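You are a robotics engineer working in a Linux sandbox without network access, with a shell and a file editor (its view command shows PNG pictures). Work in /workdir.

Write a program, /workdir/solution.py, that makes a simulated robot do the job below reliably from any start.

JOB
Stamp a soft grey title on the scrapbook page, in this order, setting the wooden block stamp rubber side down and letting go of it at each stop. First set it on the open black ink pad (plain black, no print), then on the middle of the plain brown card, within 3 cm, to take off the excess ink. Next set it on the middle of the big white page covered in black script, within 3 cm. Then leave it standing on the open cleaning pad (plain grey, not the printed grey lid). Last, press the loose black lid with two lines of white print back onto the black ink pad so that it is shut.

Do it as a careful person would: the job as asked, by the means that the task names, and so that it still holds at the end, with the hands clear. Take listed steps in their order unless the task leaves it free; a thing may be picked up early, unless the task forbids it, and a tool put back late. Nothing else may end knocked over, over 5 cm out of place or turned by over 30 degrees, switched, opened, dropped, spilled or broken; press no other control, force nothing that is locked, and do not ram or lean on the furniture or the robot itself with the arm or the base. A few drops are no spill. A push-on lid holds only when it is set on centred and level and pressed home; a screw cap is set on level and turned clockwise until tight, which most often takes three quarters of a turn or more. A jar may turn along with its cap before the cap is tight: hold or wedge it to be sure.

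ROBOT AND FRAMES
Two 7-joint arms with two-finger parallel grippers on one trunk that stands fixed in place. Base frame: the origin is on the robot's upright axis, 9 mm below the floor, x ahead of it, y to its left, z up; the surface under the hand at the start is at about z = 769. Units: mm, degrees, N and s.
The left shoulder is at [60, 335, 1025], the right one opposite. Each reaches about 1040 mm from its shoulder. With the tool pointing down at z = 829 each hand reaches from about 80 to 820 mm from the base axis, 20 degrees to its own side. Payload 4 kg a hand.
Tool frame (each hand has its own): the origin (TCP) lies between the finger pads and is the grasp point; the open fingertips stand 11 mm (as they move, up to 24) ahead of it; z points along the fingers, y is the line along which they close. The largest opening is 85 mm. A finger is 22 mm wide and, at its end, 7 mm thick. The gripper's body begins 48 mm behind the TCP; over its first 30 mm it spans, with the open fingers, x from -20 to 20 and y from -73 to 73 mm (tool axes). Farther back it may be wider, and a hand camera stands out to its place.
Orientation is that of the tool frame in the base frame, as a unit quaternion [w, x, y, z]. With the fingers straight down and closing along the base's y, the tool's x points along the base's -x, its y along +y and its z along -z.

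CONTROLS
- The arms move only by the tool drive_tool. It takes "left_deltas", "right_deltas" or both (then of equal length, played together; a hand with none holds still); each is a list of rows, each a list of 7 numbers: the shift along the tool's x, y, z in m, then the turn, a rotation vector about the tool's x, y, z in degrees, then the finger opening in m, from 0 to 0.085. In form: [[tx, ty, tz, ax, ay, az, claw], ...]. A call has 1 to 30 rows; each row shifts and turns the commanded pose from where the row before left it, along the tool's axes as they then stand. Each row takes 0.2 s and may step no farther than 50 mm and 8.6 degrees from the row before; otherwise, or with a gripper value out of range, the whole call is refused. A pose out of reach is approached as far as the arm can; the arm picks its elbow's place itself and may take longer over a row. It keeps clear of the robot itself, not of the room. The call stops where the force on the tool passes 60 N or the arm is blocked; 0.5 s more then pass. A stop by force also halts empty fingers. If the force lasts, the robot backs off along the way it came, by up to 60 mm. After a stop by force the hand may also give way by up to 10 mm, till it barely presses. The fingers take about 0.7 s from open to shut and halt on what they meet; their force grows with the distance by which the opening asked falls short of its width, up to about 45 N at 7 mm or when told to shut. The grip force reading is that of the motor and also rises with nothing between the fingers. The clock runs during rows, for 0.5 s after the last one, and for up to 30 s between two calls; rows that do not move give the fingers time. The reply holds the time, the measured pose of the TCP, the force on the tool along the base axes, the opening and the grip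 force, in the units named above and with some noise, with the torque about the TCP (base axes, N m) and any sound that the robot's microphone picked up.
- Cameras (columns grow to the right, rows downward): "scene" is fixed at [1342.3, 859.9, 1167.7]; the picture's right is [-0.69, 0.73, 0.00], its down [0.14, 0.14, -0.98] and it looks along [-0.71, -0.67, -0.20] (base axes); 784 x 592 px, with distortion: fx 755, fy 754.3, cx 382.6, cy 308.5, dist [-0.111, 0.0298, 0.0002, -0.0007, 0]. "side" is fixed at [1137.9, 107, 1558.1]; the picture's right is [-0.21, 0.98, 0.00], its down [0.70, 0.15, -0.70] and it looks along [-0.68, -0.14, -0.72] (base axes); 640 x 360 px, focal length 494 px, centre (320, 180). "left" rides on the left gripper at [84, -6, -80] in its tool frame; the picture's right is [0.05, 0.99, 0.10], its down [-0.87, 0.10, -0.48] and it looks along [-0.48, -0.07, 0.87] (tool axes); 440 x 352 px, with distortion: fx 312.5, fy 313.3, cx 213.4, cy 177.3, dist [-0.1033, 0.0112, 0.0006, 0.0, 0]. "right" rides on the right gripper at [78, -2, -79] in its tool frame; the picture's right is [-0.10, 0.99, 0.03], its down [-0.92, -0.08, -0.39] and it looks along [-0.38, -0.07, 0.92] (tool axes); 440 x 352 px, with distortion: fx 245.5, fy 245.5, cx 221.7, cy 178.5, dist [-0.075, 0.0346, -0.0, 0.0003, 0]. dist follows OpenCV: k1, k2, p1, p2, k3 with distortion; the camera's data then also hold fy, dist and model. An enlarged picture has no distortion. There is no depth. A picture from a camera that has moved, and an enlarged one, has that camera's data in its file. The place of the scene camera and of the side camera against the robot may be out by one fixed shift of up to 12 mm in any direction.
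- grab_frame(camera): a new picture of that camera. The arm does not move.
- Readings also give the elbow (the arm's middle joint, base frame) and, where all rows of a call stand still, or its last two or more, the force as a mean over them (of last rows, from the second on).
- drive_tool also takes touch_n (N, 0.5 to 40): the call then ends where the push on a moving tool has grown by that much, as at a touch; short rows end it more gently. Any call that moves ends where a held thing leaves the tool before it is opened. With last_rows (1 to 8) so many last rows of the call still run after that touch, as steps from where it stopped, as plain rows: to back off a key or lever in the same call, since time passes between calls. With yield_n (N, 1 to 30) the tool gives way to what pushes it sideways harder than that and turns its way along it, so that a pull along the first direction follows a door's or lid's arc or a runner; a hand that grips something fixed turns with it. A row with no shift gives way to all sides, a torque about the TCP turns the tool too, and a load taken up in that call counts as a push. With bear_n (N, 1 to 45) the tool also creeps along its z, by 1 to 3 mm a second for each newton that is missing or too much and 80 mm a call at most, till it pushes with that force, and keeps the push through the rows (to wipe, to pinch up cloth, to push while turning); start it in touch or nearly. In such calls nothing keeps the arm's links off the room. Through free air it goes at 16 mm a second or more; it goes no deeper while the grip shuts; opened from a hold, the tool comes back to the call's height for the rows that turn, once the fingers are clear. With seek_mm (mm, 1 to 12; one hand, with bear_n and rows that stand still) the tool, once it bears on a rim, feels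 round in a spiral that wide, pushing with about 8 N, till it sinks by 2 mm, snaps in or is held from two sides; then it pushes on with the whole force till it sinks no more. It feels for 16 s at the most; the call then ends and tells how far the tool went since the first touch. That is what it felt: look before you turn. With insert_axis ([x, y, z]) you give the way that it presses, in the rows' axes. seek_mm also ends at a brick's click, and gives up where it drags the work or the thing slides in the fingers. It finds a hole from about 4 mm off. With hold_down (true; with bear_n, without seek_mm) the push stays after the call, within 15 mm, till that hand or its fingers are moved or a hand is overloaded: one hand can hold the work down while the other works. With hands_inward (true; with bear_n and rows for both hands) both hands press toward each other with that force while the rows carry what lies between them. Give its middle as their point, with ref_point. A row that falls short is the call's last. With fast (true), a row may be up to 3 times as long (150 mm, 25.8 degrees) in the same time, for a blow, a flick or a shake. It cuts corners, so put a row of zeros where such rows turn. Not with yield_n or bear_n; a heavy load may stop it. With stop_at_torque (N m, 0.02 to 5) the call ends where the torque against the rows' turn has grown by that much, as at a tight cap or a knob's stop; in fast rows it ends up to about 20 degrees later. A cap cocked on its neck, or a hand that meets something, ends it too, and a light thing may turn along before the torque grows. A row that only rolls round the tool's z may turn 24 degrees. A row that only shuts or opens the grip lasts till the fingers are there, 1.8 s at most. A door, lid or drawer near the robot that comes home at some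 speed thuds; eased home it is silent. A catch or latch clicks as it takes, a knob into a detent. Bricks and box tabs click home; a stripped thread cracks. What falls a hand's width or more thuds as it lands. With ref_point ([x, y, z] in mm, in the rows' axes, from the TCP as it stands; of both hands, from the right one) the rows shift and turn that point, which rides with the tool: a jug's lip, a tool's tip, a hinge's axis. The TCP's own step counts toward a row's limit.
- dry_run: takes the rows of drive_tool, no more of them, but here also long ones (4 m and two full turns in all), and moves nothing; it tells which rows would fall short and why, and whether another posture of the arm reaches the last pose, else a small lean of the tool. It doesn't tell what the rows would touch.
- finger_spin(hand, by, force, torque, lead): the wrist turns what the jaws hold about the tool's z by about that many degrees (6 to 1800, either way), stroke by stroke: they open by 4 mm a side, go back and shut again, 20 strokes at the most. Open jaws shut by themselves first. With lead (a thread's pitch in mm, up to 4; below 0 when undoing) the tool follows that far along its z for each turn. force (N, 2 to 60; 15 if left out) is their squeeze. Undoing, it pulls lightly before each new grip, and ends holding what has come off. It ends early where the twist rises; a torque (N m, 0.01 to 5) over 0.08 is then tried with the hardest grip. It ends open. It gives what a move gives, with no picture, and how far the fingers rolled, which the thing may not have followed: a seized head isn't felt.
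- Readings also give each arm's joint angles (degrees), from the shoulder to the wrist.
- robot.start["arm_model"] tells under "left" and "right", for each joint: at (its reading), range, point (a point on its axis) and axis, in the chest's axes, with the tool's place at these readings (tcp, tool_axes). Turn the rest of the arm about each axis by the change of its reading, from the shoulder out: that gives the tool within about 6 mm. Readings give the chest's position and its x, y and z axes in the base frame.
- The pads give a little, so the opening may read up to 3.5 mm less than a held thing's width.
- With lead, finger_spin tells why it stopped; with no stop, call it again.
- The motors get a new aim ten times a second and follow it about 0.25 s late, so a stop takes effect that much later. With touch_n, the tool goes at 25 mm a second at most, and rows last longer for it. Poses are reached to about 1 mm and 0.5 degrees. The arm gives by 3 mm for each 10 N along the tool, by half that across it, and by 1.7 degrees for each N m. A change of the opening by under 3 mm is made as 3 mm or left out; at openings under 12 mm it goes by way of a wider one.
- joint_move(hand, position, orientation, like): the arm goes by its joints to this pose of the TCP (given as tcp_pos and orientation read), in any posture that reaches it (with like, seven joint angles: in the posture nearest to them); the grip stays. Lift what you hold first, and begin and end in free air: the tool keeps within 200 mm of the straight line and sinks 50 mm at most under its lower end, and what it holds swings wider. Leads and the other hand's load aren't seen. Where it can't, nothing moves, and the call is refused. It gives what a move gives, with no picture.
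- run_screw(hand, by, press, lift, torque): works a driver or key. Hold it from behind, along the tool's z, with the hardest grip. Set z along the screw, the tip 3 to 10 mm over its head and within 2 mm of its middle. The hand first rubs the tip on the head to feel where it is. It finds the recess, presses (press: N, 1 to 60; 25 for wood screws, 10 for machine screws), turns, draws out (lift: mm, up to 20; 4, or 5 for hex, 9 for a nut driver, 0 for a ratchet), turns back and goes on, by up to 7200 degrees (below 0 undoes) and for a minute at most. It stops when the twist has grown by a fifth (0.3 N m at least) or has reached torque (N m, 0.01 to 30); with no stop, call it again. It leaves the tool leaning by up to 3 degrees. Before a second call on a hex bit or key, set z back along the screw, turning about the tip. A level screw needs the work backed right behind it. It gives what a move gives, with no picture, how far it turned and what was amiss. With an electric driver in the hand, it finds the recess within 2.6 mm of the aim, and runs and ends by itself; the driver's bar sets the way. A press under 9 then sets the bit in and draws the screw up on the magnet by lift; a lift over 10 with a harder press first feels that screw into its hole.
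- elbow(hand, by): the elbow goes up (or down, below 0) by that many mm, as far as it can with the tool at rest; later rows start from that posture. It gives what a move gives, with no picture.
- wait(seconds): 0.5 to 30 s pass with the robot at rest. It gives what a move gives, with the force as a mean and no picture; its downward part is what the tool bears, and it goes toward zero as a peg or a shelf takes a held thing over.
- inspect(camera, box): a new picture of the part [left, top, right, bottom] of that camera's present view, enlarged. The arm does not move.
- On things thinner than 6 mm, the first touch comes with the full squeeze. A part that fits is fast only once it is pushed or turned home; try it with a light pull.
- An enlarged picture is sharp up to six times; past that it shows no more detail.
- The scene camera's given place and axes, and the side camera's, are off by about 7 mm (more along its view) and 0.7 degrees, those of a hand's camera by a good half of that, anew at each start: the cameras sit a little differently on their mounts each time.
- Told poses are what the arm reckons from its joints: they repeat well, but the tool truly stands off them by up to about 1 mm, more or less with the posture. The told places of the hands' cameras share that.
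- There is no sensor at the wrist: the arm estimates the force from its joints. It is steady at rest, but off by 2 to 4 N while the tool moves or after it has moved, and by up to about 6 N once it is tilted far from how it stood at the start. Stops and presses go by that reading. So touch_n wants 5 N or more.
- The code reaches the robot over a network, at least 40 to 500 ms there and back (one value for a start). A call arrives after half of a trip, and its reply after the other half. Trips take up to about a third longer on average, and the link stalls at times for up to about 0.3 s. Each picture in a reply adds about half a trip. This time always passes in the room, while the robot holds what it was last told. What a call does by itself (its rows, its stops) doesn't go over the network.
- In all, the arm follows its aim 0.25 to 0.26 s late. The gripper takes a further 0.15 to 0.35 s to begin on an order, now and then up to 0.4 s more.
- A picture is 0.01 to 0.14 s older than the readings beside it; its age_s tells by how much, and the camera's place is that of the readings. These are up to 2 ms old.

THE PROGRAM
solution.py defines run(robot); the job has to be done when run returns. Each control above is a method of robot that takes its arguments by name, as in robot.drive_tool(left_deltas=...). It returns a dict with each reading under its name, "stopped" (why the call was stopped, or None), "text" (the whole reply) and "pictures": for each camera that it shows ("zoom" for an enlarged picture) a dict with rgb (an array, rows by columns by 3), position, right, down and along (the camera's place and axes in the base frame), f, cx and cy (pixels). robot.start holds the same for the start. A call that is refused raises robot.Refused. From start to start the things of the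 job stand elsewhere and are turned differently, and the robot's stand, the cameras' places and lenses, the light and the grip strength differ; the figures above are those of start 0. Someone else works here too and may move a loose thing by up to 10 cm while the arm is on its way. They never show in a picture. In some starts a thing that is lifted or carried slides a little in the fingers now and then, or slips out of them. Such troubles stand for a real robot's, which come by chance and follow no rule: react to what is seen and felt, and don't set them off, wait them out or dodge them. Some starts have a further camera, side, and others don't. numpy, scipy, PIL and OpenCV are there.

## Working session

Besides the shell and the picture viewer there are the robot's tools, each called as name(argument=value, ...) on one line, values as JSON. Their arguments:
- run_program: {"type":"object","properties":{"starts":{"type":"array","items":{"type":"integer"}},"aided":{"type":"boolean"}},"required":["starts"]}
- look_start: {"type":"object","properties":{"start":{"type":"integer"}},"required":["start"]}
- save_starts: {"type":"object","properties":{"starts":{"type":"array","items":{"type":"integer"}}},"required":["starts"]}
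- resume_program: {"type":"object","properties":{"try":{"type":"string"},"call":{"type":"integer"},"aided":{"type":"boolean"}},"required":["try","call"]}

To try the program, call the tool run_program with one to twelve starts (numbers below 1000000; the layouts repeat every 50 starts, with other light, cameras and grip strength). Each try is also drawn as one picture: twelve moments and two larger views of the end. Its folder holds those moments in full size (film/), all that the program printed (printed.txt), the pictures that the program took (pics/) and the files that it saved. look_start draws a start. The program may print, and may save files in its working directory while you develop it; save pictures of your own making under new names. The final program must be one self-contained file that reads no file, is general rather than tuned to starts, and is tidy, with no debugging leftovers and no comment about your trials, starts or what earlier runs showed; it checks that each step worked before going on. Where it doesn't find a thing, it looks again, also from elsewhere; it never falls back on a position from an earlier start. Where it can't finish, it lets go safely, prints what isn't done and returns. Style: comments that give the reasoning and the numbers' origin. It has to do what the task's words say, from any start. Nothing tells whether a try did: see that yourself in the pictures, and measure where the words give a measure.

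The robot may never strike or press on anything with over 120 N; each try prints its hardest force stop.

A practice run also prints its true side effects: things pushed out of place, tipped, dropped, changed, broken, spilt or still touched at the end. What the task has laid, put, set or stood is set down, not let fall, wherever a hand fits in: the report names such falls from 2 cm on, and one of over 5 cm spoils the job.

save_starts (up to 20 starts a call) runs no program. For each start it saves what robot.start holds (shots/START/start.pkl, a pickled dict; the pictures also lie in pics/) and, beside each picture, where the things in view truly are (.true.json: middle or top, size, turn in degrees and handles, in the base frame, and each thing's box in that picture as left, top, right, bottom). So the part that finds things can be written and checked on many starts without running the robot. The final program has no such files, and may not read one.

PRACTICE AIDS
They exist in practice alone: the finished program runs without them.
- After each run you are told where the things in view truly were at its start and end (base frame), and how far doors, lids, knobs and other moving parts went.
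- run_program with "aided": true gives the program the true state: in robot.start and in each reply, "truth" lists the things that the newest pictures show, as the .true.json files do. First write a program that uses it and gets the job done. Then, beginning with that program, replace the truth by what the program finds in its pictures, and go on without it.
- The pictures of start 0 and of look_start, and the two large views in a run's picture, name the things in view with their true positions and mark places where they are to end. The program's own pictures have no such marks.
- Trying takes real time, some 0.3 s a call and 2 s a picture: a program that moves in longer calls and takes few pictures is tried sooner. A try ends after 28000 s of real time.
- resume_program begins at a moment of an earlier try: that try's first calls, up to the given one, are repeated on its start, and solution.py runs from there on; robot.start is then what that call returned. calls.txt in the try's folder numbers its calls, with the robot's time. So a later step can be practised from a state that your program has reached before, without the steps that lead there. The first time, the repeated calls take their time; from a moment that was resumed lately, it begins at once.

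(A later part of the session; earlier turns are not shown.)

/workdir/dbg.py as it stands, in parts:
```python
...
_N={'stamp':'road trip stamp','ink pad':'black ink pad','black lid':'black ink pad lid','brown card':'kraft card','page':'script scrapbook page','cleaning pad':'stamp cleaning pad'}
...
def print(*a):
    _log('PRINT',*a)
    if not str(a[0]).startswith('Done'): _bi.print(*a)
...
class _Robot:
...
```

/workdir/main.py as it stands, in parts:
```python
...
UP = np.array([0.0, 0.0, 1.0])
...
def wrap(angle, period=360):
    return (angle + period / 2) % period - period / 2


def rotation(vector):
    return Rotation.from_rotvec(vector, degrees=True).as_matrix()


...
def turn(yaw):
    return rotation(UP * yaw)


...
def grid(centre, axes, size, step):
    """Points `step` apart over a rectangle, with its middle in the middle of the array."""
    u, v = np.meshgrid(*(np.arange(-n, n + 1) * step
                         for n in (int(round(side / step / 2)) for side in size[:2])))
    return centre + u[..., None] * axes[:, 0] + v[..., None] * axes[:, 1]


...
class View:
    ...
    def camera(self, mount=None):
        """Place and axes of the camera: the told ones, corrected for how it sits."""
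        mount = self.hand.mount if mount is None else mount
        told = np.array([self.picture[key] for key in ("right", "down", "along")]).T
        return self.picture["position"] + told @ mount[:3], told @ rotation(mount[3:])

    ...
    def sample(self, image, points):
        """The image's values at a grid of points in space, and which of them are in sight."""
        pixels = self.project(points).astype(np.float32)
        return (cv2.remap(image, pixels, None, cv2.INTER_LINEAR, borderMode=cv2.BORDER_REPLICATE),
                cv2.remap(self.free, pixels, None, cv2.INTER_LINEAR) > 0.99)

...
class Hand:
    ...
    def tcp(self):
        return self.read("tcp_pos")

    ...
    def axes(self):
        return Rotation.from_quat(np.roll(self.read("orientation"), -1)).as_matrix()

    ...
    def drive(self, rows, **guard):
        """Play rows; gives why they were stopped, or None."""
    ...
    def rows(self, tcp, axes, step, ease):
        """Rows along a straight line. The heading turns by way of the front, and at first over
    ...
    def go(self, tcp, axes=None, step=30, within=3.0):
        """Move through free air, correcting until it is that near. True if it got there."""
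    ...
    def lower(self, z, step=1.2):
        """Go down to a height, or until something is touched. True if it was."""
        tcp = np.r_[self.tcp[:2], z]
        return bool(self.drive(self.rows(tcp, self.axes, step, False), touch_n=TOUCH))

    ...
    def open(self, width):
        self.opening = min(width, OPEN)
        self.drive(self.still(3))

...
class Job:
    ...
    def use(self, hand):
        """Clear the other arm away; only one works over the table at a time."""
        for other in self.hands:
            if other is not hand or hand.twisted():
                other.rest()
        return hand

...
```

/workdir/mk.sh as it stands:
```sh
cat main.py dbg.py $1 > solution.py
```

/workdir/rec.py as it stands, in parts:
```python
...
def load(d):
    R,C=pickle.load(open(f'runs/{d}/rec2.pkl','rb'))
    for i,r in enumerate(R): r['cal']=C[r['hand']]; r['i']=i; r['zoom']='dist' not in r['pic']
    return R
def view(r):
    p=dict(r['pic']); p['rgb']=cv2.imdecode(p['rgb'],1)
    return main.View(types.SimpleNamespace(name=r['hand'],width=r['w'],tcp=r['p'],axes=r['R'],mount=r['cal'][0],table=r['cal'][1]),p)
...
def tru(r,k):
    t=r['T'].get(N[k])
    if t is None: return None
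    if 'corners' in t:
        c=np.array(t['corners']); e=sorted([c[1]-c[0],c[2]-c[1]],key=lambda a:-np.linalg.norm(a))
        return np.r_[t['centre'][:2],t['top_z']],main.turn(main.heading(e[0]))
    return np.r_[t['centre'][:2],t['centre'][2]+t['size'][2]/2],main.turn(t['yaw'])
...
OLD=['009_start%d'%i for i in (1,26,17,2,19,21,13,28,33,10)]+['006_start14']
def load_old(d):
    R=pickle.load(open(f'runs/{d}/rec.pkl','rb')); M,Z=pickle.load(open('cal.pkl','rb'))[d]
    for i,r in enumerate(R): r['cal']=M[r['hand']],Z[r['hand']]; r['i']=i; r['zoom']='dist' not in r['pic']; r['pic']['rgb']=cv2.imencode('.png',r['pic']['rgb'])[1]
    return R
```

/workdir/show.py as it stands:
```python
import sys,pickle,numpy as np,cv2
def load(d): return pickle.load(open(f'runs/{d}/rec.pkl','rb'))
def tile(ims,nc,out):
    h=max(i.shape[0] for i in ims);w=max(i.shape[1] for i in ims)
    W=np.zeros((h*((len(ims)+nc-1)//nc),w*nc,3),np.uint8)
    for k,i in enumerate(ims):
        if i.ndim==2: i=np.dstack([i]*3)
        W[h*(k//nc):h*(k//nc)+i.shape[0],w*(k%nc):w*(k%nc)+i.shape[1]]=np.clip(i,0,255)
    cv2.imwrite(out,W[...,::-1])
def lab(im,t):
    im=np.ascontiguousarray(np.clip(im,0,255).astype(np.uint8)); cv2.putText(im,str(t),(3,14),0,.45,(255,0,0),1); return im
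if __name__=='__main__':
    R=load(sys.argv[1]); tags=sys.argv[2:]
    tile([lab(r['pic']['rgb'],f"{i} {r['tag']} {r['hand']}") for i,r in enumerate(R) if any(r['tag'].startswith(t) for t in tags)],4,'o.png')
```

View /workdir/o.png

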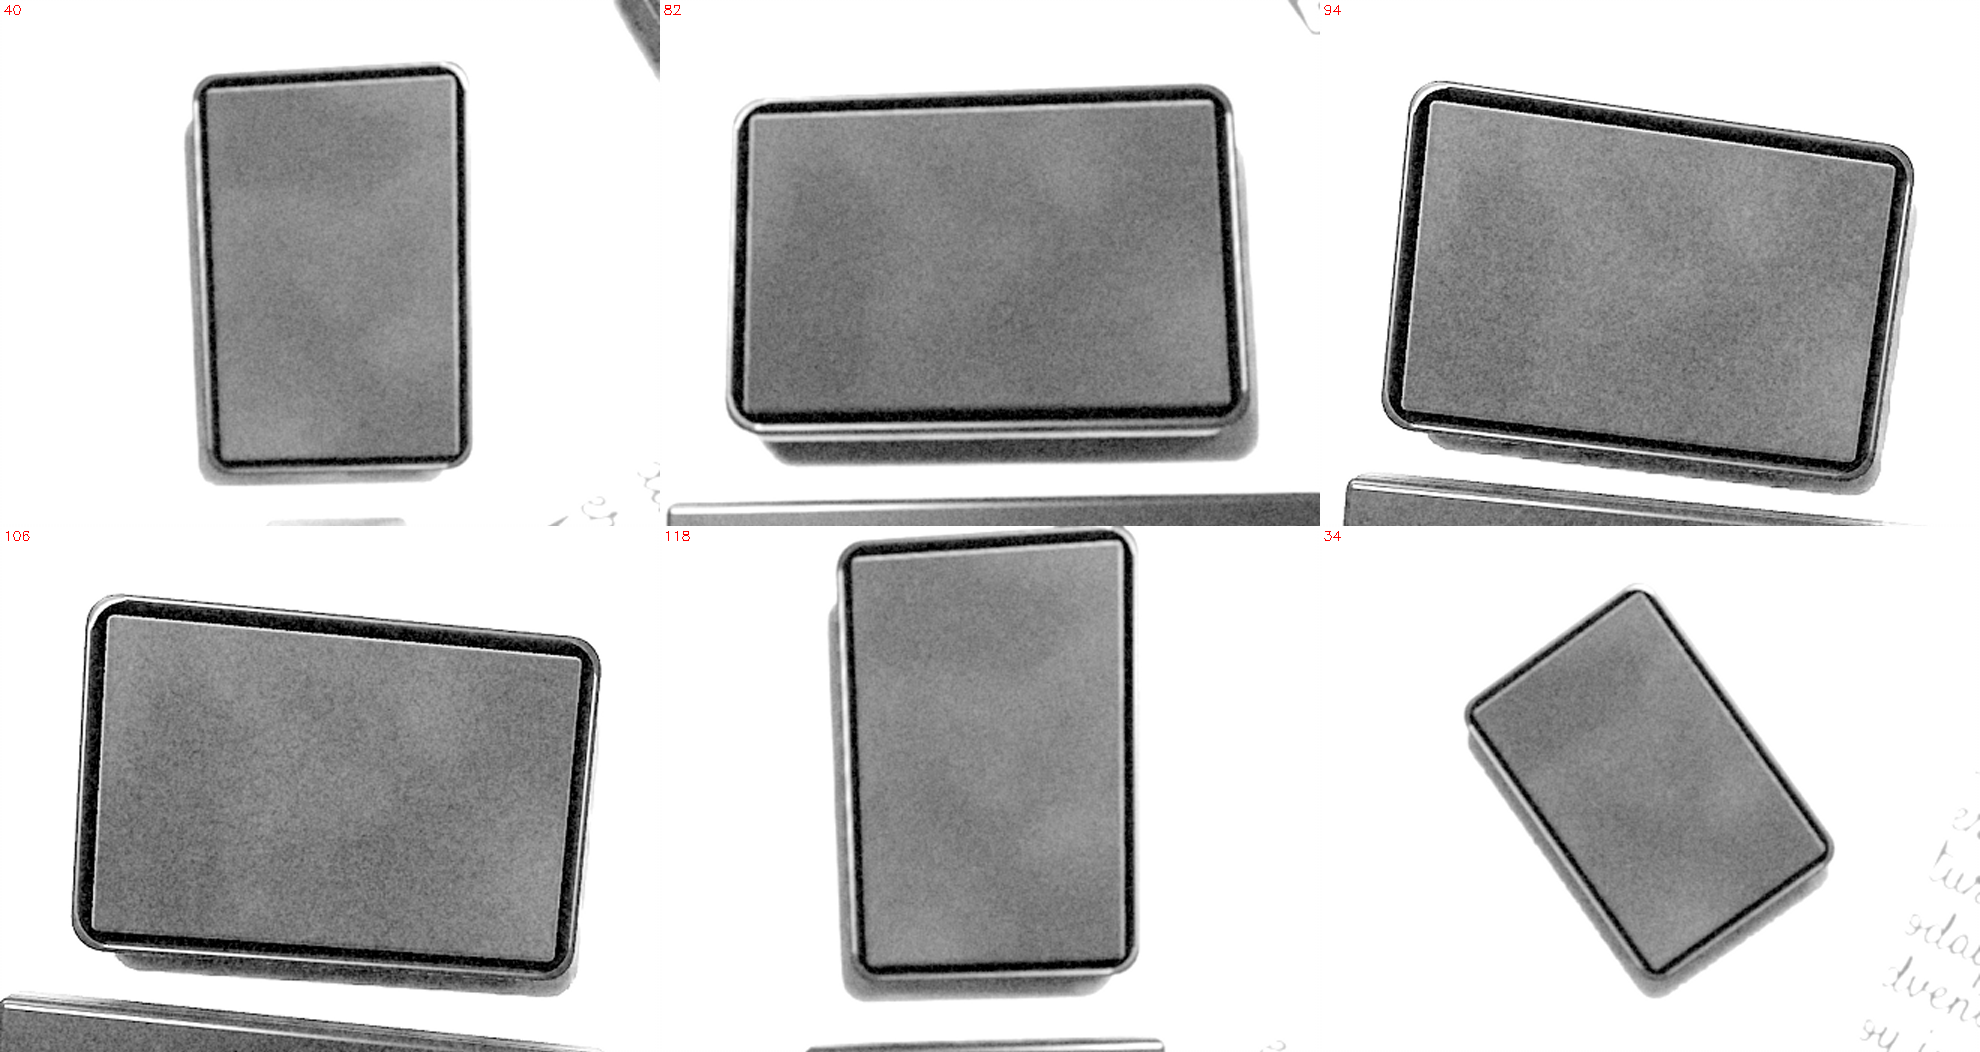

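```bash
cd /workdir && cat > t1.py <<'E'
from rec import *
from main import *
import matplotlib; matplotlib.use('Agg'); import matplotlib.pyplot as plt
R=load('012_start1')
fig,ax=plt.subplots(5,2,figsize=(16,12))
for n,i in enumerate((40,82,94,106,118)):
    v=view(R[i]); top,axes=tru(R[i],'ink pad'); top=np.r_[top[:2],v.hand.table+12]
    for k in range(4):
        side=axes@turn(90*k); h=(35,23)[k%2]
        val,seen=v.sample(v.grey,grid(top+side[:,0]*h,side,(16,(36,56)[k%2]),0.1))
        x=h+np.arange(-80,81)*.1
        ax[n,k%2].plot(x,val.mean(0)); ax[n,k%2].grid(True)
plt.tight_layout(); plt.savefig('o.png',dpi=80)
E
python3 t1.py
```

```text
Traceback (most recent call last):
  File "/workdir/t1.py", line 3, in <module>
    import matplotlib; matplotlib.use('Agg'); import matplotlib.pyplot as plt
    ^^^^^^^^^^^^^^^^^
ModuleNotFoundError: No module named 'matplotlib'
```

View /workdir/o.png

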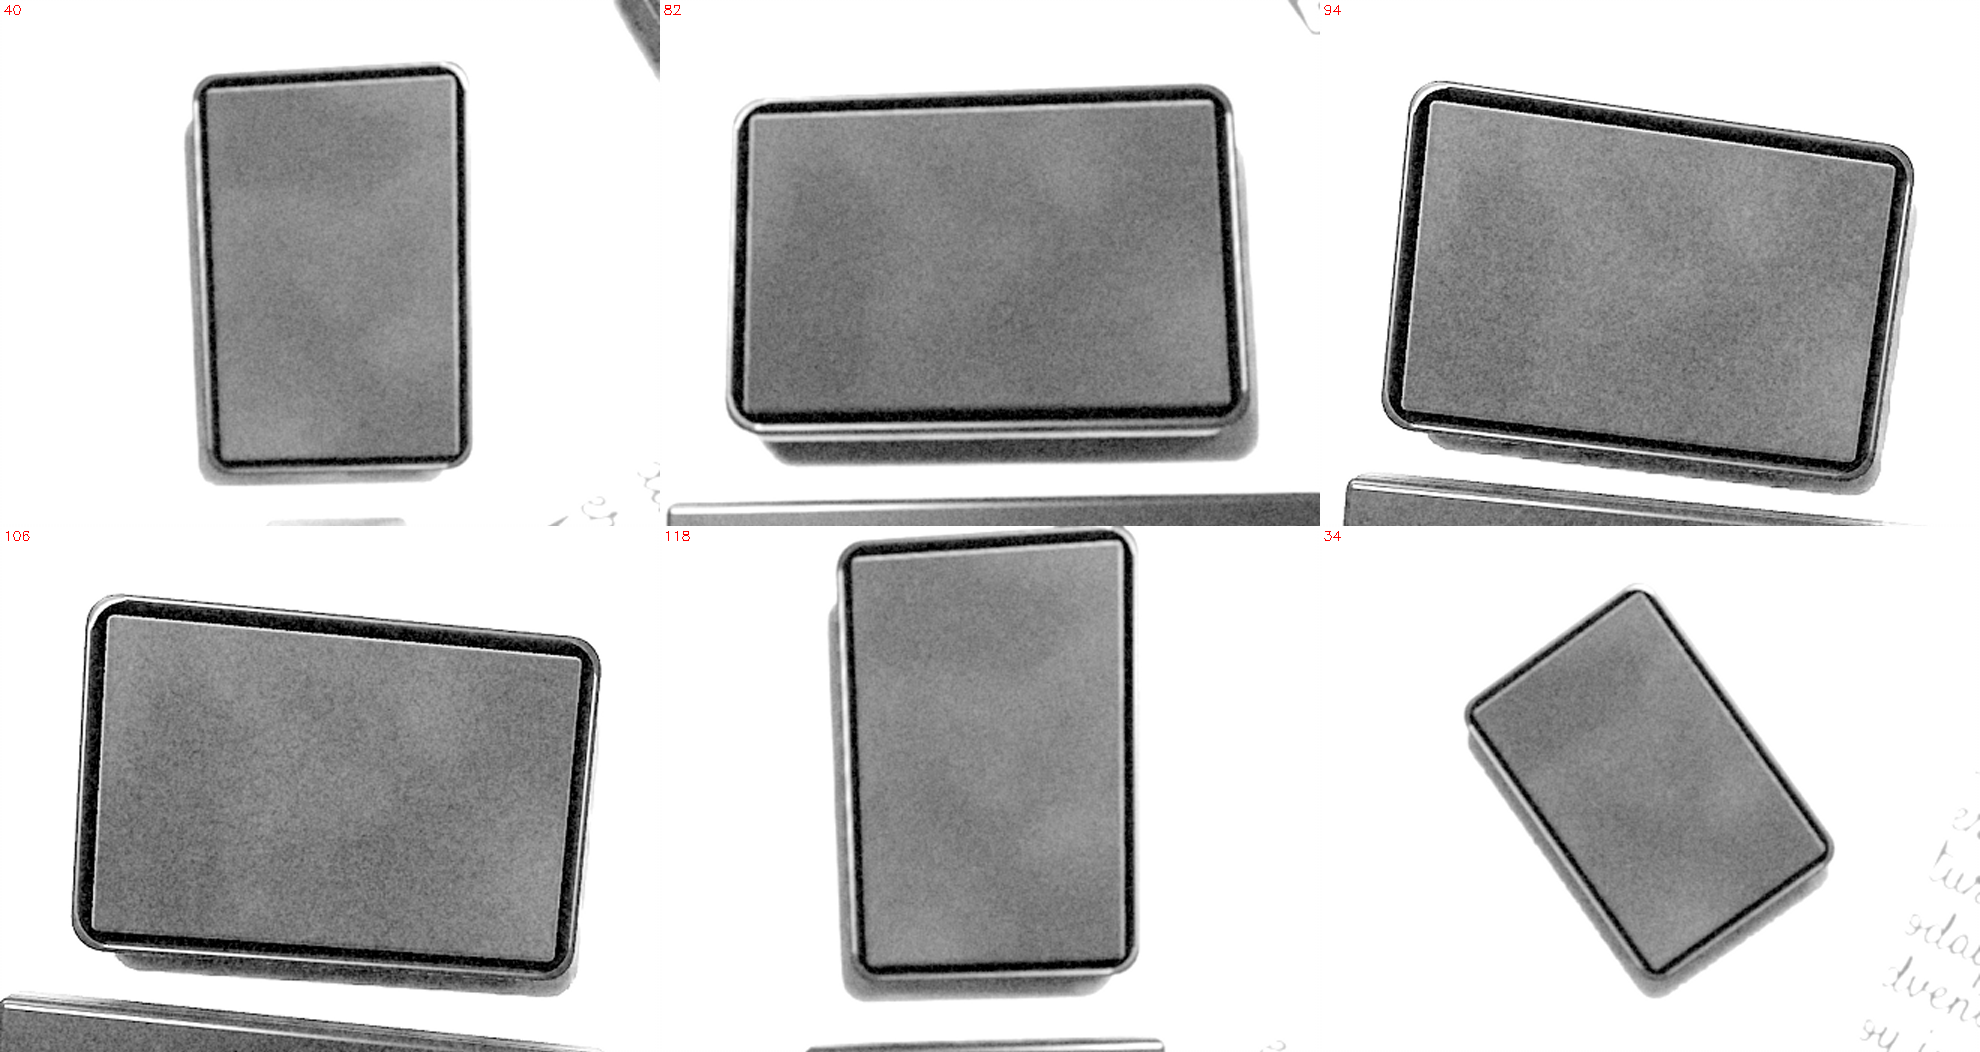

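```bash
cd /workdir && cat > t1.py <<'E'
from rec import *
from main import *
R=load('012_start1'); S=[R[i] for i in (40,82,94,118)]
for d in OLD:
    Q=load_old(d); 
    if d==OLD[0]: print(sorted({(r['tag'],r['zoom']) for r in Q}))
    S+=[r for r in Q if r['zoom'] and 'pad' in r['tag']][:1]
ims=[]
for r in S:
    v=view(r); top,axes=tru(r,'ink pad'); top=np.r_[top[:2],v.hand.table+12]
    im=np.full((200,480,3),255,np.uint8)
    for j in range(0,480,15): cv2.line(im,(j,0),(j,200),(220,220,220) if j%240!=120 else (120,120,120),1)
    for k in range(4):
        side=axes@turn(90*k); h=(35,23)[k%2]
        val,seen=v.sample(v.grey,grid(top+side[:,0]*h,side,(16,(36,56)[k%2]),0.1))
        pts=np.c_[np.arange(161)*1.5+240*(k%2),200-(val.mean(0)-2)*60].astype(np.int32)
        cv2.polylines(im,[pts],False,[(255,0,0),(0,0,255)][k//2],1,cv2.LINE_AA)
    ims.append(lab(im,str(((v.camera()[0]-top)@axes).round())))
tile(ims,3,'o.png')
E
python3 t1.py
```

```text
[('calib', False), ('held card', False), ('held clean', False), ('held pad', False), ('held page', False), ('heldz lid', True), ('lidheld pad', False), ('lidover pad', False), ('on lid', False), ('onz lid', True), ('pre lid', False), ('pre stamp', False), ('prez lid', True), ('prez stamp', True), ('survey', False)]
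```

View /workdir/o.png

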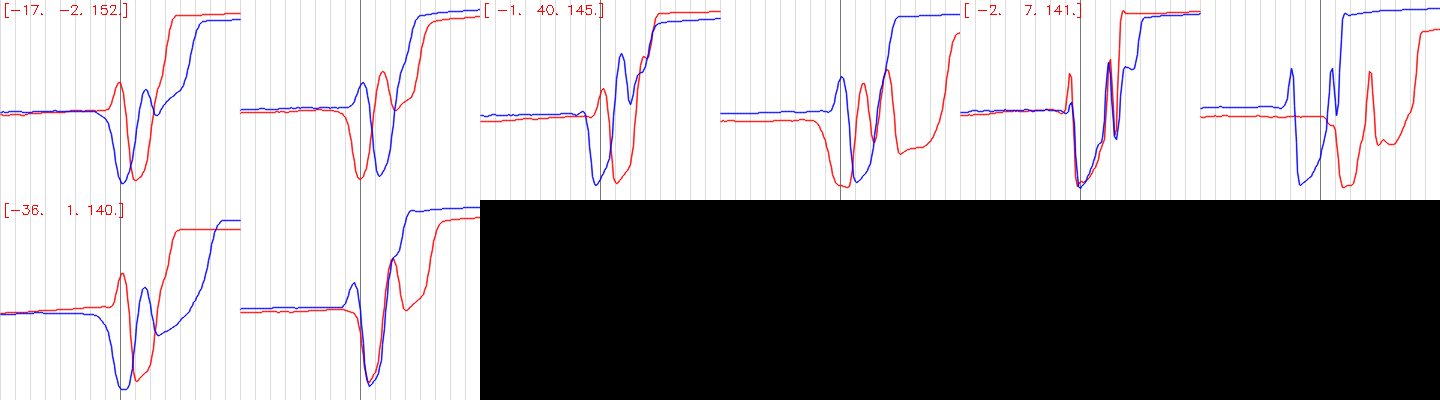

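```bash
cd /workdir && sed -n '245,287p;443,476p' runs/012_start1/log.txt | cut -c1-190 | sed 's/ q \[[^]]*\]//'
```

```text
SEE black lid True #80 [833.23  -7.37 773.7 ] ((89.5), (8.0), (0.0)) ERR [ 1.23  0.63 -0.3 ] yaw -0.5 tilt 0.0/0
    194 282.1 d right 5 [831.8, -8.0, 873.8] -1 34 F [0.2, -0.1, -0.9] w 85.3   
    195 284.1 d right 7 [831.9, -6.8, 800.4] -1 34 F [1.0, 0.3, 0.4] w 84.8   
    196 285.8 d right 6 [832.6, -6.6, 783.7] -1 34 F [0.2, -0.1, 0.0] w 84.8 ['touch_n']  
    197 288.4 d right 8 [831.5, -7.1, 784.3] -1 34 F [0.4, 0.6, -0.2] w 79.1 ['touch_n']  
    198 289.4 d right 2 [831.5, -6.9, 784.2] -1 34 F [0.5, 0.7, -0.2] w 79.1   
    199 290.8 d right 4 [832.0, -6.3, 812.4] -1 34 F [0.1, 1.2, -1.6] w 79.1   
      MOVED black ink pad lid [831.0, -6.0, 770.0] -90.0 -> [832.0, -6.0, 798.0] -90.0 0
    200 293.4 d right 10 [674.5, 2.1, 812.1] -31 34 F [0.0, -0.4, -0.3] w 79.1   
      MOVED black ink pad lid [832.0, -6.0, 798.0] -90.0 -> [674.0, 2.0, 798.0] -121.0 1
SPOT   #81 [(0.73, [729.0, -29.0, 778.0])]
OUTLINE   #82 [-1.69  0.33  0.  ] -1.15
SEE ink pad True #82 [728.19 -30.12 777.7 ] ((58.8), (12.0), (0.0)) ERR [-0.81 -0.12 -0.3 ] yaw -0.2 tilt 0.0/0
SEARCH   #84 0.98
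REFINE   #84 0.82
OUTLINE   #84 [ 0.1 -0.1  0. ] 0.00
SEAT_IN_HAND #84 [-5.13 -0.36  8.53] d [-0.72 -0.87 -1.15] [0.03 0.1  0.01] ERR [1.1  0.1  0.16] yaw 0.2 tilt 0.6/1
    205 296.9 d right 8 [727.6, -30.2, 807.9] -31 34 F [-0.1, 0.5, -0.1] w 79.1   
      MOVED black ink pad lid [674.0, 2.0, 798.0] -121.0 -> [727.0, -30.0, 793.0] -121.0 0
    206 298.0 d right 3 [727.6, -30.1, 808.1] -31 34 F [-0.2, 0.5, 0.0] w 79.1   
    207 299.2 d right 3 [727.6, -30.1, 808.0] -31 34 F [-0.1, 0.6, 0.0] w 79.1   
    208 300.4 d right 3 [727.7, -29.5, 806.8] -31 34 F [0.3, 0.4, 0.3] w 79.1   
SEARCH   #86 0.98
REFINE   #86 0.84
OUTLINE   #86 [ 0.1 -0.1 -0. ] 0.00
SEAT_IN_HAND #86 [-5.28  0.26  8.79] d [-0.15  0.62  0.26] [-0.08  0.    0.06] ERR [1.02 0.09 0.56] yaw -0.3 tilt 0.1/0
    211 302.4 d right 3 [727.7, -29.6, 800.9] -31 34 F [1.2, 0.2, 0.0] w 79.1   
      MOVED black ink pad lid [727.0, -30.0, 792.0] -121.0 -> [727.0, -30.0, 787.0] -121.0 1
    212 305.4 d right 14 [727.8, -30.0, 795.8] -31 34 F [0.8, -0.2, 0.4] w 79.1 ['touch_n'] stopped in row 12 (right hand): the force on the tool chang
      MOVED black ink pad lid [727.0, -30.0, 787.0] -121.0 -> [727.0, -30.0, 782.0] -121.0 0
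    213 322.5 d right 3 [727.2, -26.6, 795.8] -32 34 F [-2.4, 0.3, 8.8] w 79.1 ['bear_n', 'seek_mm', 'insert_axis']  {'the right tool went since the fi
      MOVED black ink pad [730.0, -29.0, 772.0] 59.0 -> [731.0, -26.0, 772.0] 58.0 0
      MOVED black ink pad lid [727.0, -30.0, 782.0] -121.0 -> [727.0, -27.0, 782.0] -122.0 0
    214 324.5 d right 3 [726.9, -26.7, 795.8] -32 34 F [-0.5, 1.0, 0.1] w 85.3   
      MOVED black ink pad lid [727.0, -27.0, 782.0] -122.0 -> [726.0, -26.0, 781.0] -121.0 7
    215 326.9 d right 9 [727.4, -27.2, 888.6] -31 34 F [1.0, 1.8, -1.2] w 85.3   
    216 328.1 d right 3 [726.7, -26.8, 895.6] -32 34 F [-0.2, 1.9, -0.4] w 85.3   
    217 329.5 d right 4 [675.7, -11.5, 896.3] -32 34 F [-0.1, 1.9, -0.5] w 85.3   
SEARCH   #87 0.56
SEARCH   #87 0.72
REFINE   #88 0.86
SEE black lid True #88 [726.7  -26.47 785.56] ((58.4), (19.9), (7.0)) ERR [ 0.7  -0.47  0.56] yaw -0.6 tilt 7.0/7
LID_GAP inf
OUTLINE   #118 [2.28 0.36 0.  ] 4.15
SEE ink pad True #118 [729.53 -24.99 777.7 ] ((59.2), (12.0), (0.0)) ERR [-1.47  0.01 -0.3 ] yaw 0.2 tilt 0.0/0
SEARCH   #120 0.95
REFINE   #120 0.77
OUTLINE   #120 [0.6 0.1 0. ] 0.00
SEAT_IN_HAND #120 [-4.02 -0.65 15.26] d [ 0.88 -1.13 -0.24] [ 0.87 -0.08  0.64] ERR [1.27 0.39 0.56] yaw 0.2 tilt 1.0/1
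    321 510.7 d right 10 [728.7, -26.0, 813.3] 59 19 F [0.0, 0.0, -1.0] w 55.1   
      MOVED black ink pad lid [684.0, -98.0, 797.0] -121.0 -> [729.0, -25.0, 793.0] -121.0 0
    322 511.9 d right 3 [729.0, -27.1, 813.2] 59 19 F [0.0, 0.1, -1.3] w 55.1   
    323 513.0 d right 3 [729.7, -25.8, 814.0] 59 19 F [0.2, 0.4, -1.5] w 55.1   
    324 514.2 d right 3 [729.3, -27.0, 812.8] 59 19 F [0.5, 0.1, -1.3] w 55.1   
SEARCH   #122 0.90
REFINE   #122 0.77
OUTLINE   #122 [0.3 0.  0. ] 0.00
SEAT_IN_HAND #122 [-3.9  -0.17 15.06] d [ 0.12  0.48 -0.2 ] [-0.14  0.07 -0.1 ] ERR [ 1.02 -0.    0.29] yaw -0.0 tilt 0.2/0
    327 516.2 d right 3 [728.6, -25.6, 806.1] 59 19 F [0.2, -0.2, -0.8] w 55.1   
      MOVED black ink pad lid [729.0, -26.0, 793.0] -121.0 -> [729.0, -25.0, 786.0] -121.0 0
    328 517.4 d right 3 [728.8, -25.5, 806.1] 60 19 F [0.2, 0.1, -1.0] w 55.1   
    329 518.5 d right 3 [729.2, -25.8, 806.8] 59 19 F [0.6, -0.1, -0.9] w 55.1   
    330 519.7 d right 3 [728.9, -26.9, 805.6] 59 19 F [0.6, 1.2, -0.9] w 55.1   
    331 522.7 d right 14 [729.1, -25.9, 801.1] 59 19 F [-0.6, 1.1, -0.1] w 55.1 ['touch_n'] stopped in row 12 (right hand): the force on the tool changed by a
      MOVED black ink pad lid [729.0, -26.0, 786.0] -121.0 -> [729.0, -25.0, 781.0] -121.0 0
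    332 539.9 d right 3 [727.0, -27.2, 798.4] 61 19 F [1.3, -2.3, 7.1] w 55.1 ['bear_n', 'seek_mm', 'insert_axis']  {'the right tool went since the first touc
      MOVED black ink pad [731.0, -24.0, 772.0] 59.0 -> [729.0, -23.0, 772.0] 60.0 0
      MOVED black ink pad lid [729.0, -25.0, 781.0] -121.0 -> [727.0, -26.0, 779.0] -119.0 4
    333 541.9 d right 3 [726.7, -27.3, 798.5] 61 19 F [0.7, 0.0, -1.3] w 77.5   
    334 544.2 d right 9 [724.6, -25.0, 888.2] 60 19 F [-0.6, 0.9, -0.3] w 77.5   
    335 545.4 d right 3 [726.4, -27.9, 895.2] 61 19 F [-0.5, 0.9, -0.3] w 77.5   
    336 546.6 d right 3 [724.7, -51.9, 896.3] 61 19 F [0.1, 1.1, -0.2] w 85.3   
SEARCH   #123 0.71
SEARCH   #123 0.78
REFINE   #124 0.80
SEE black lid True #124 [727.39 -26.8  783.54] ((60.5), (17.8), (3.6)) ERR [0.39 0.2  0.54] yaw -0.5 tilt 3.6/4
LID_GAP 2.84
```

```bash
cd /workdir && grep -n "^ *19[89]\|^ *20[0-4]" runs/012_start1/calls.txt | cut -c1-120; cat > x1.py <<'E'

def run(robot):
    R=_Robot(robot); rd=dict(robot.start); r=R.grab_frame(camera='right'); _bi.print([k for k in r if not k.startswith('left')]); rd.update(r)
    h=Hand(R,'right',rd); h.opening=71; h.table=765.7
    def poll(n=5):
        o=[h.tcp-p]
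        for _ in range(n):
            h.readings.update(R.wait(seconds=0.5)); o.append(h.tcp-p)
        _bi.print(' '.join(str(x.round(1)) for x in o))
    p=h.tcp; A=h.axes
    for d in ([30,-20,0],[0,0,0],[0,0,0],[0,0,10],[0,0,-3],[0,0,-3],[0,0,-3],[-20,0,10],[0,0,-4],[0,0,-4],[0,0,-4]):
        p=p+d; h.drive(h.rows(p,A,12 if np.abs(d).max()>5 else 1,True)); poll(4)
E
sh mk.sh x1.py
```

```text
198:198 289.4 s drive_tool
199:199 290.8 s drive_tool
200:200 293.4 s drive_tool
201:201 293.4 s grab_frame
202:202 293.6 s inspect
203:203 294.0 s grab_frame
204:204 294.1 s inspect
```

resume_program(try="012_start1", call=200, aided=true)

```text
start 1: the program ran to its end; ended at 354 s after 56 calls; force stops 0; side effects: ink black/cap is still touched; picture: runs/013_start1/film.png
truly, at the start (base frame, mm): road trip stamp middle [585.0, 20.0, 779.0], turned -163.0 degrees; black ink pad middle [729.0, -30.0, 772.0], turned 59.0 degrees; kraft card middle [599.0, -466.0, 766.0], its own corners [[547.0, -430.0, 766.0], [550.0, -506.0, 766.0], [651.0, -502.0, 766.0], [648.0, -426.0, 766.0]], 100% lying open; script scrapbook page middle [670.0, -248.0, 766.0], its own corners [[518.0, -95.0, 766.0], [517.0, -400.0, 766.0], [822.0, -401.0, 766.0], [823.0, -96.0, 766.0]], 100% lying open; stamp cleaning pad middle [808.0, -281.0, 772.0], turned 123.0 degrees; mint card middle [543.0, 155.0, 766.0], its own corners [[491.0, 190.0, 766.0], [494.0, 114.0, 766.0], [596.0, 119.0, 766.0], [592.0, 195.0, 766.0]], 100% lying open; paper burnisher middle [565.0, 69.0, 769.0], turned 2.0 degrees; glue stick cap middle [641.0, 309.0, 845.0], turned -114.0 degrees; ink dauber middle [495.0, 320.0, 794.0], turned -90.0 degrees; glue stick middle [641.0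, 309.0, 806.0], turned -114.0 degrees; pink dotted paper middle [707.0, 172.0, 767.0], its own corners [[623.0, 241.0, 767.0], [638.0, 89.0, 767.0], [790.0, 104.0, 767.0], [775.0, 256.0, 767.0]], 100% lying open; green sprig paper middle [713.0, 180.0, 766.0], its own corners [[636.0, 256.0, 766.0], [637.0, 103.0, 766.0], [790.0, 105.0, 766.0], [788.0, 257.0, 766.0]], 100% lying open; yellow check paper middle [719.0, 188.0, 766.0], its own corners [[649.0, 270.0, 766.0], [637.0, 118.0, 766.0], [789.0, 106.0, 766.0], [801.0, 258.0, 766.0]], 100% lying open; embossing crank middle [723.0, 345.0, 889.0], turned to 0.0 degrees (shut 0.0, open 1440.0); embossing folder's lid middle [611.0, 443.0, 804.0], turned to -0.0 degrees (shut 0.0, open 110.0); embossing folder middle [614.0, 444.0, 799.0], slid to 0.0 (shut 0.0, open 200.0)
truly, at the end (base frame, mm): road trip stamp middle [809.0, -282.0, 791.0], turned 144.0 degrees; black ink pad middle [729.0, -30.0, 772.0], turned 59.0 degrees; kraft card middle [599.0, -466.0, 766.0], its own corners [[547.0, -430.0, 766.0], [550.0, -506.0, 766.0], [651.0, -502.0, 766.0], [648.0, -426.0, 766.0]], 100% lying open; script scrapbook page middle [670.0, -248.0, 766.0], its own corners [[518.0, -95.0, 766.0], [517.0, -400.0, 766.0], [822.0, -401.0, 766.0], [823.0, -96.0, 766.0]], 100% lying open; stamp cleaning pad middle [808.0, -281.0, 772.0], turned 123.0 degrees; black ink pad lid middle [684.0, -17.0, 796.0], turned -121.0 degrees; paper burnisher middle [565.0, 69.0, 769.0], turned 2.0 degrees; pink dotted paper middle [707.0, 172.0, 767.0], its own corners [[623.0, 241.0, 767.0], [638.0, 89.0, 767.0], [790.0, 104.0, 767.0], [775.0, 256.0, 767.0]], 100% lying open; green sprig paper middle [713.0, 180.0, 766.0], its own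 corners [[636.0, 256.0, 766.0], [637.0, 103.0, 766.0], [790.0, 105.0, 766.0], [788.0, 257.0, 766.0]], 100% lying open; yellow check paper middle [719.0, 188.0, 766.0], its own corners [[649.0, 270.0, 766.0], [637.0, 118.0, 766.0], [789.0, 106.0, 766.0], [801.0, 258.0, 766.0]], 100% lying open; mint card middle [543.0, 155.0, 766.0], its own corners [[491.0, 190.0, 766.0], [494.0, 114.0, 766.0], [596.0, 119.0, 766.0], [592.0, 195.0, 766.0]], 100% lying open; teal ink pad lid middle [947.0, -103.0, 777.0], turned -90.0 degrees; teal ink pad middle [947.0, -103.0, 772.0], turned -90.0 degrees; paper pad's cover middle [898.0, 167.0, 772.0], turned to -0.0 degrees (shut 0.0, open 180.0); teal dotted pad sheet middle [898.0, 167.0, 769.0], its own corners [[823.0, 244.0, 769.0], [822.0, 91.0, 769.0], [973.0, 90.0, 770.0], [974.0, 243.0, 770.0]], 100% lying open; blue check pad sheet middle [898.0, 167.0, 769.0], its own corners [[823.0, 244.0, 769.0], [822.0, 91.0, 769.0], [973.0, 90.0, 770.0], [974.0, 243.0, 770.0]], 100% lying open
truly, parts that move: embossing crank turns from 0 (shut) to 1440 (open) degrees: 0 at the start, 0 to 0 on the way, 0 at the end; embossing folder's lid turns from 0 (shut) to 110 (open) degrees: -0 at the start, -0 to -0 on the way, -0 at the end; embossing folder slides from 0 (shut) to 200 (open) mm: 0 at the start, 0 to 0 on the way, 0 at the end; album cover turns from 0 (shut) to 180 (open) degrees: -0 at the start, -0 to -0 on the way, -0 at the end; paper pad's cover turns from 0 (shut) to 180 (open) degrees: -0 at the start, -0 to -0 on the way, -0 at the end
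['stopped', 'text', 'taken', 'truth', 'pictures']
[0.2 0.2 0.6] [0.  0.3 0.8] [0.  0.3 0.8] [0.  0.3 0.8] [0.  0.3 0.8]
[-0.2  0.4 -0.8] [ 0.   0.4 -0.3] [ 0.   0.4 -0.5] [ 0.   0.4 -0.4] [ 0.   0.4 -0.4]
[ 0.4 -0.5  0.5] [ 0.3 -0.6  0. ] [ 0.3 -0.6  0.1] [ 0.3 -0.6  0.1] [ 0.3 -0.6  0.1]
[-0.1  0.  -0.3] [-0.3  0.3 -0.3] [-0.3  0.3 -0.3] [-0.3  0.3 -0.3] [-0.3  0.3 -0.3]
[-0.4  0.2  0.2] [-0.3  0.2  0.2] [-0.3  0.2  0.2] [-0.3  0.2  0.2] [-0.3  0.2  0.2]
[ 0.4 -0.2 -0.2] [ 0.5 -0.2  0.1] [ 0.5 -0.2  0. ] [ 0.5 -0.2  0. ] [ 0.5 -0.2  0. ]
[0.4 0.2 0.3] [0.6 0.  0.5] [0.5 0.  0.5] [0.6 0.  0.5] [0.5 0.  0.5]
[-0.3 -0.6  0. ] [-0.6 -0.2 -0.4] [-0.6 -0.2 -0.2] [-0.6 -0.2 -0.3] [-0.6 -0.2 -0.3]
[ 0.1 -0.1  0.3] [0.1 0.1 0.5] [0.1 0.1 0.4] [0.1 0.1 0.4] [0.1 0.1 0.4]
[ 0.4 -0.1 -0.3] [ 0.5 -0.1  0. ] [ 0.4 -0.1 -0.1] [ 0.4 -0.1  0. ] [ 0.4 -0.1  0. ]
[-0.4  0.8 -1.1] [-0.2  0.7 -0.7] [-0.3  0.7 -0.8] [-0.2  0.7 -0.8] [-0.3  0.7 -0.8]
```

```bash
cd /workdir && cat > x1.py <<'E'

def run(robot):
    R=_Robot(robot); rd=dict(robot.start); R.grab_frame(camera='right')
    h=Hand(R,'right',rd); h.opening=71; h.table=765.7
    def T(n):
        t=_T[_N[n]]; return np.r_[t['centre'][:2],t['centre'][2]+t['size'][2]/2],t['yaw'],t['tilt']
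    lt,ly,_=T('black lid'); seat=h.axes.T@(lt-h.tcp),h.axes.T@turn(ly)
    rng=np.random.default_rng(0)
    for n in range(14):
        R.grab_frame(camera='right')
        pt,py,_=T('ink pad'); err=np.r_[rng.uniform(-2,2,2),rng.uniform(-.7,.7)]; ey=rng.uniform(-1.5,1.5)
        level=turn(ly+wrap(py-ly,180)+ey); s=np.array([(1,1,0),(-1,-1,0),(1,-1,0),(-1,1,0)][n%4]); H=5
        tip=level@rotation(np.degrees([-s[1]*H/55,s[0]*H/79,0]))
        def pose(off,z,ax):
            a=ax@seat[1].T; return pt+err+level@s*off+UP*z+ax[:,2]*8-a@seat[0],a
        h.go(*pose(3,10,tip),step=12,within=1)
        st=[]
        for off,z,ax in ((3,1.5,tip),(-2,1.5,tip),(-3,-3,level)):
            st.append(bool(h.drive(h.rows(*pose(off,z,ax),1,False),touch_n=6)))
        z0=pose(0,0,level)[0][2]; h.lower(z0-8,.7); R.grab_frame(camera='right')
        _bi.print(s,err.round(1),round(ey,1),st,'sunk',round(z0-h.tcp[2],1),'pad moved',level.T@(T('ink pad')[0]-pt),T('black lid')[0]-T('ink pad')[0],T('black lid')[2])
        h.go(h.tcp+UP*15,step=3)
    open('log.txt','w').write('\n'.join(_LOG)+'\n')
E
sh mk.sh x1.py
```

```text
(no output)
```

resume_program(try="012_start1", call=200, aided=true)

```text
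start 1: the program crashed; ended at 294 s after 1 calls; force stops 0; side effects: ink black/cap is still touched; picture: runs/014_start1/film.png
truly, at the start (base frame, mm): road trip stamp middle [585.0, 20.0, 779.0], turned -163.0 degrees; black ink pad middle [729.0, -30.0, 772.0], turned 59.0 degrees; kraft card middle [599.0, -466.0, 766.0], its own corners [[547.0, -430.0, 766.0], [550.0, -506.0, 766.0], [651.0, -502.0, 766.0], [648.0, -426.0, 766.0]], 100% lying open; script scrapbook page middle [670.0, -248.0, 766.0], its own corners [[518.0, -95.0, 766.0], [517.0, -400.0, 766.0], [822.0, -401.0, 766.0], [823.0, -96.0, 766.0]], 100% lying open; stamp cleaning pad middle [808.0, -281.0, 772.0], turned 123.0 degrees; mint card middle [543.0, 155.0, 766.0], its own corners [[491.0, 190.0, 766.0], [494.0, 114.0, 766.0], [596.0, 119.0, 766.0], [592.0, 195.0, 766.0]], 100% lying open; paper burnisher middle [565.0, 69.0, 769.0], turned 2.0 degrees; glue stick cap middle [641.0, 309.0, 845.0], turned -114.0 degrees; ink dauber middle [495.0, 320.0, 794.0], turned -90.0 degrees; glue stick middle [641.0, 309.0, 806.0], turned -114.0 degrees; pink dotted paper middle [707.0, 172.0, 767.0], its own corners [[623.0, 241.0, 767.0], [638.0, 89.0, 767.0], [790.0, 104.0, 767.0], [775.0, 256.0, 767.0]], 100% lying open; green sprig paper middle [713.0, 180.0, 766.0], its own corners [[636.0, 256.0, 766.0], [637.0, 103.0, 766.0], [790.0, 105.0, 766.0], [788.0, 257.0, 766.0]], 100% lying open; yellow check paper middle [719.0, 188.0, 766.0], its own corners [[649.0, 270.0, 766.0], [637.0, 118.0, 766.0], [789.0, 106.0, 766.0], [801.0, 258.0, 766.0]], 100% lying open; embossing crank middle [723.0, 345.0, 889.0], turned to 0.0 degrees (shut 0.0, open 1440.0); embossing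 folder's lid middle [611.0, 443.0, 804.0], turned to -0.0 degrees (shut 0.0, open 110.0); embossing folder middle [614.0, 444.0, 799.0], slid to 0.0 (shut 0.0, open 200.0)
truly, at the end (base frame, mm): road trip stamp middle [809.0, -282.0, 791.0], turned 144.0 degrees; black ink pad middle [729.0, -30.0, 772.0], turned 59.0 degrees; kraft card middle [599.0, -466.0, 766.0], its own corners [[547.0, -430.0, 766.0], [550.0, -506.0, 766.0], [651.0, -502.0, 766.0], [648.0, -426.0, 766.0]], 100% lying open; script scrapbook page middle [670.0, -248.0, 766.0], its own corners [[518.0, -95.0, 766.0], [517.0, -400.0, 766.0], [822.0, -401.0, 766.0], [823.0, -96.0, 766.0]], 100% lying open; stamp cleaning pad middle [808.0, -281.0, 772.0], turned 123.0 degrees; black ink pad lid middle [674.0, 2.0, 798.0], turned -121.0 degrees; paper burnisher middle [565.0, 69.0, 769.0], turned 2.0 degrees; pink dotted paper middle [707.0, 172.0, 767.0], its own corners [[623.0, 241.0, 767.0], [638.0, 89.0, 767.0], [790.0, 104.0, 767.0], [775.0, 256.0, 767.0]], 100% lying open; green sprig paper middle [713.0, 180.0, 766.0], its own corners [[636.0, 256.0, 766.0], [637.0, 103.0, 766.0], [790.0, 105.0, 766.0], [788.0, 257.0, 766.0]], 100% lying open; yellow check paper middle [719.0, 188.0, 766.0], its own corners [[649.0, 270.0, 766.0], [637.0, 118.0, 766.0], [789.0, 106.0, 766.0], [801.0, 258.0, 766.0]], 100% lying open; mint card middle [543.0, 155.0, 766.0], its own corners [[491.0, 190.0, 766.0], [494.0, 114.0, 766.0], [596.0, 119.0, 766.0], [592.0, 195.0, 766.0]], 100% lying open; paper pad's cover middle [898.0, 167.0, 772.0], turned to -0.0 degrees (shut 0.0, open 180.0); teal dotted pad sheet middle [898.0, 167.0, 769.0], its own corners [[823.0, 244.0, 769.0], [822.0, 91.0, 769.0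], [973.0, 90.0, 770.0], [974.0, 243.0, 770.0]], 100% lying open; blue check pad sheet middle [898.0, 167.0, 769.0], its own corners [[823.0, 244.0, 769.0], [822.0, 91.0, 769.0], [973.0, 90.0, 770.0], [974.0, 243.0, 770.0]], 100% lying open; yellow leaf pad sheet middle [898.0, 167.0, 769.0], its own corners [[823.0, 244.0, 769.0], [822.0, 91.0, 769.0], [973.0, 90.0, 769.0], [974.0, 243.0, 769.0]], 100% lying open; brown sprig pad sheet middle [898.0, 167.0, 768.0], its own corners [[823.0, 244.0, 768.0], [822.0, 91.0, 768.0], [973.0, 90.0, 768.0], [974.0, 243.0, 768.0]], 100% lying open
truly, parts that move: embossing crank turns from 0 (shut) to 1440 (open) degrees: 0 at the start, 0 to 0 on the way, 0 at the end; embossing folder's lid turns from 0 (shut) to 110 (open) degrees: -0 at the start, -0 to -0 on the way, -0 at the end; embossing folder slides from 0 (shut) to 200 (open) mm: 0 at the start, 0 to 0 on the way, 0 at the end; paper pad's cover turns from 0 (shut) to 180 (open) degrees: -0 at the start, -0 to -0 on the way, -0 at the end
Traceback (most recent call last):
  File "solution.py", line 1215, in run
    h=Hand(R,'right',rd); h.opening=71; h.table=765.7
  File "solution.py", line 486, in __init__
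    picture = readings["pictures"][name]
              ~~~~~~~~~~~~~~~~~~~~^^^^^^
KeyError: 'right'
```

```bash
cd /workdir && sed -i "s/rd=dict(robot.start); R.grab_frame(camera='right')/rd=dict(robot.start); rd.update(R.grab_frame(camera='right'))/" x1.py && sh mk.sh x1.py
```

```text
(no output)
```

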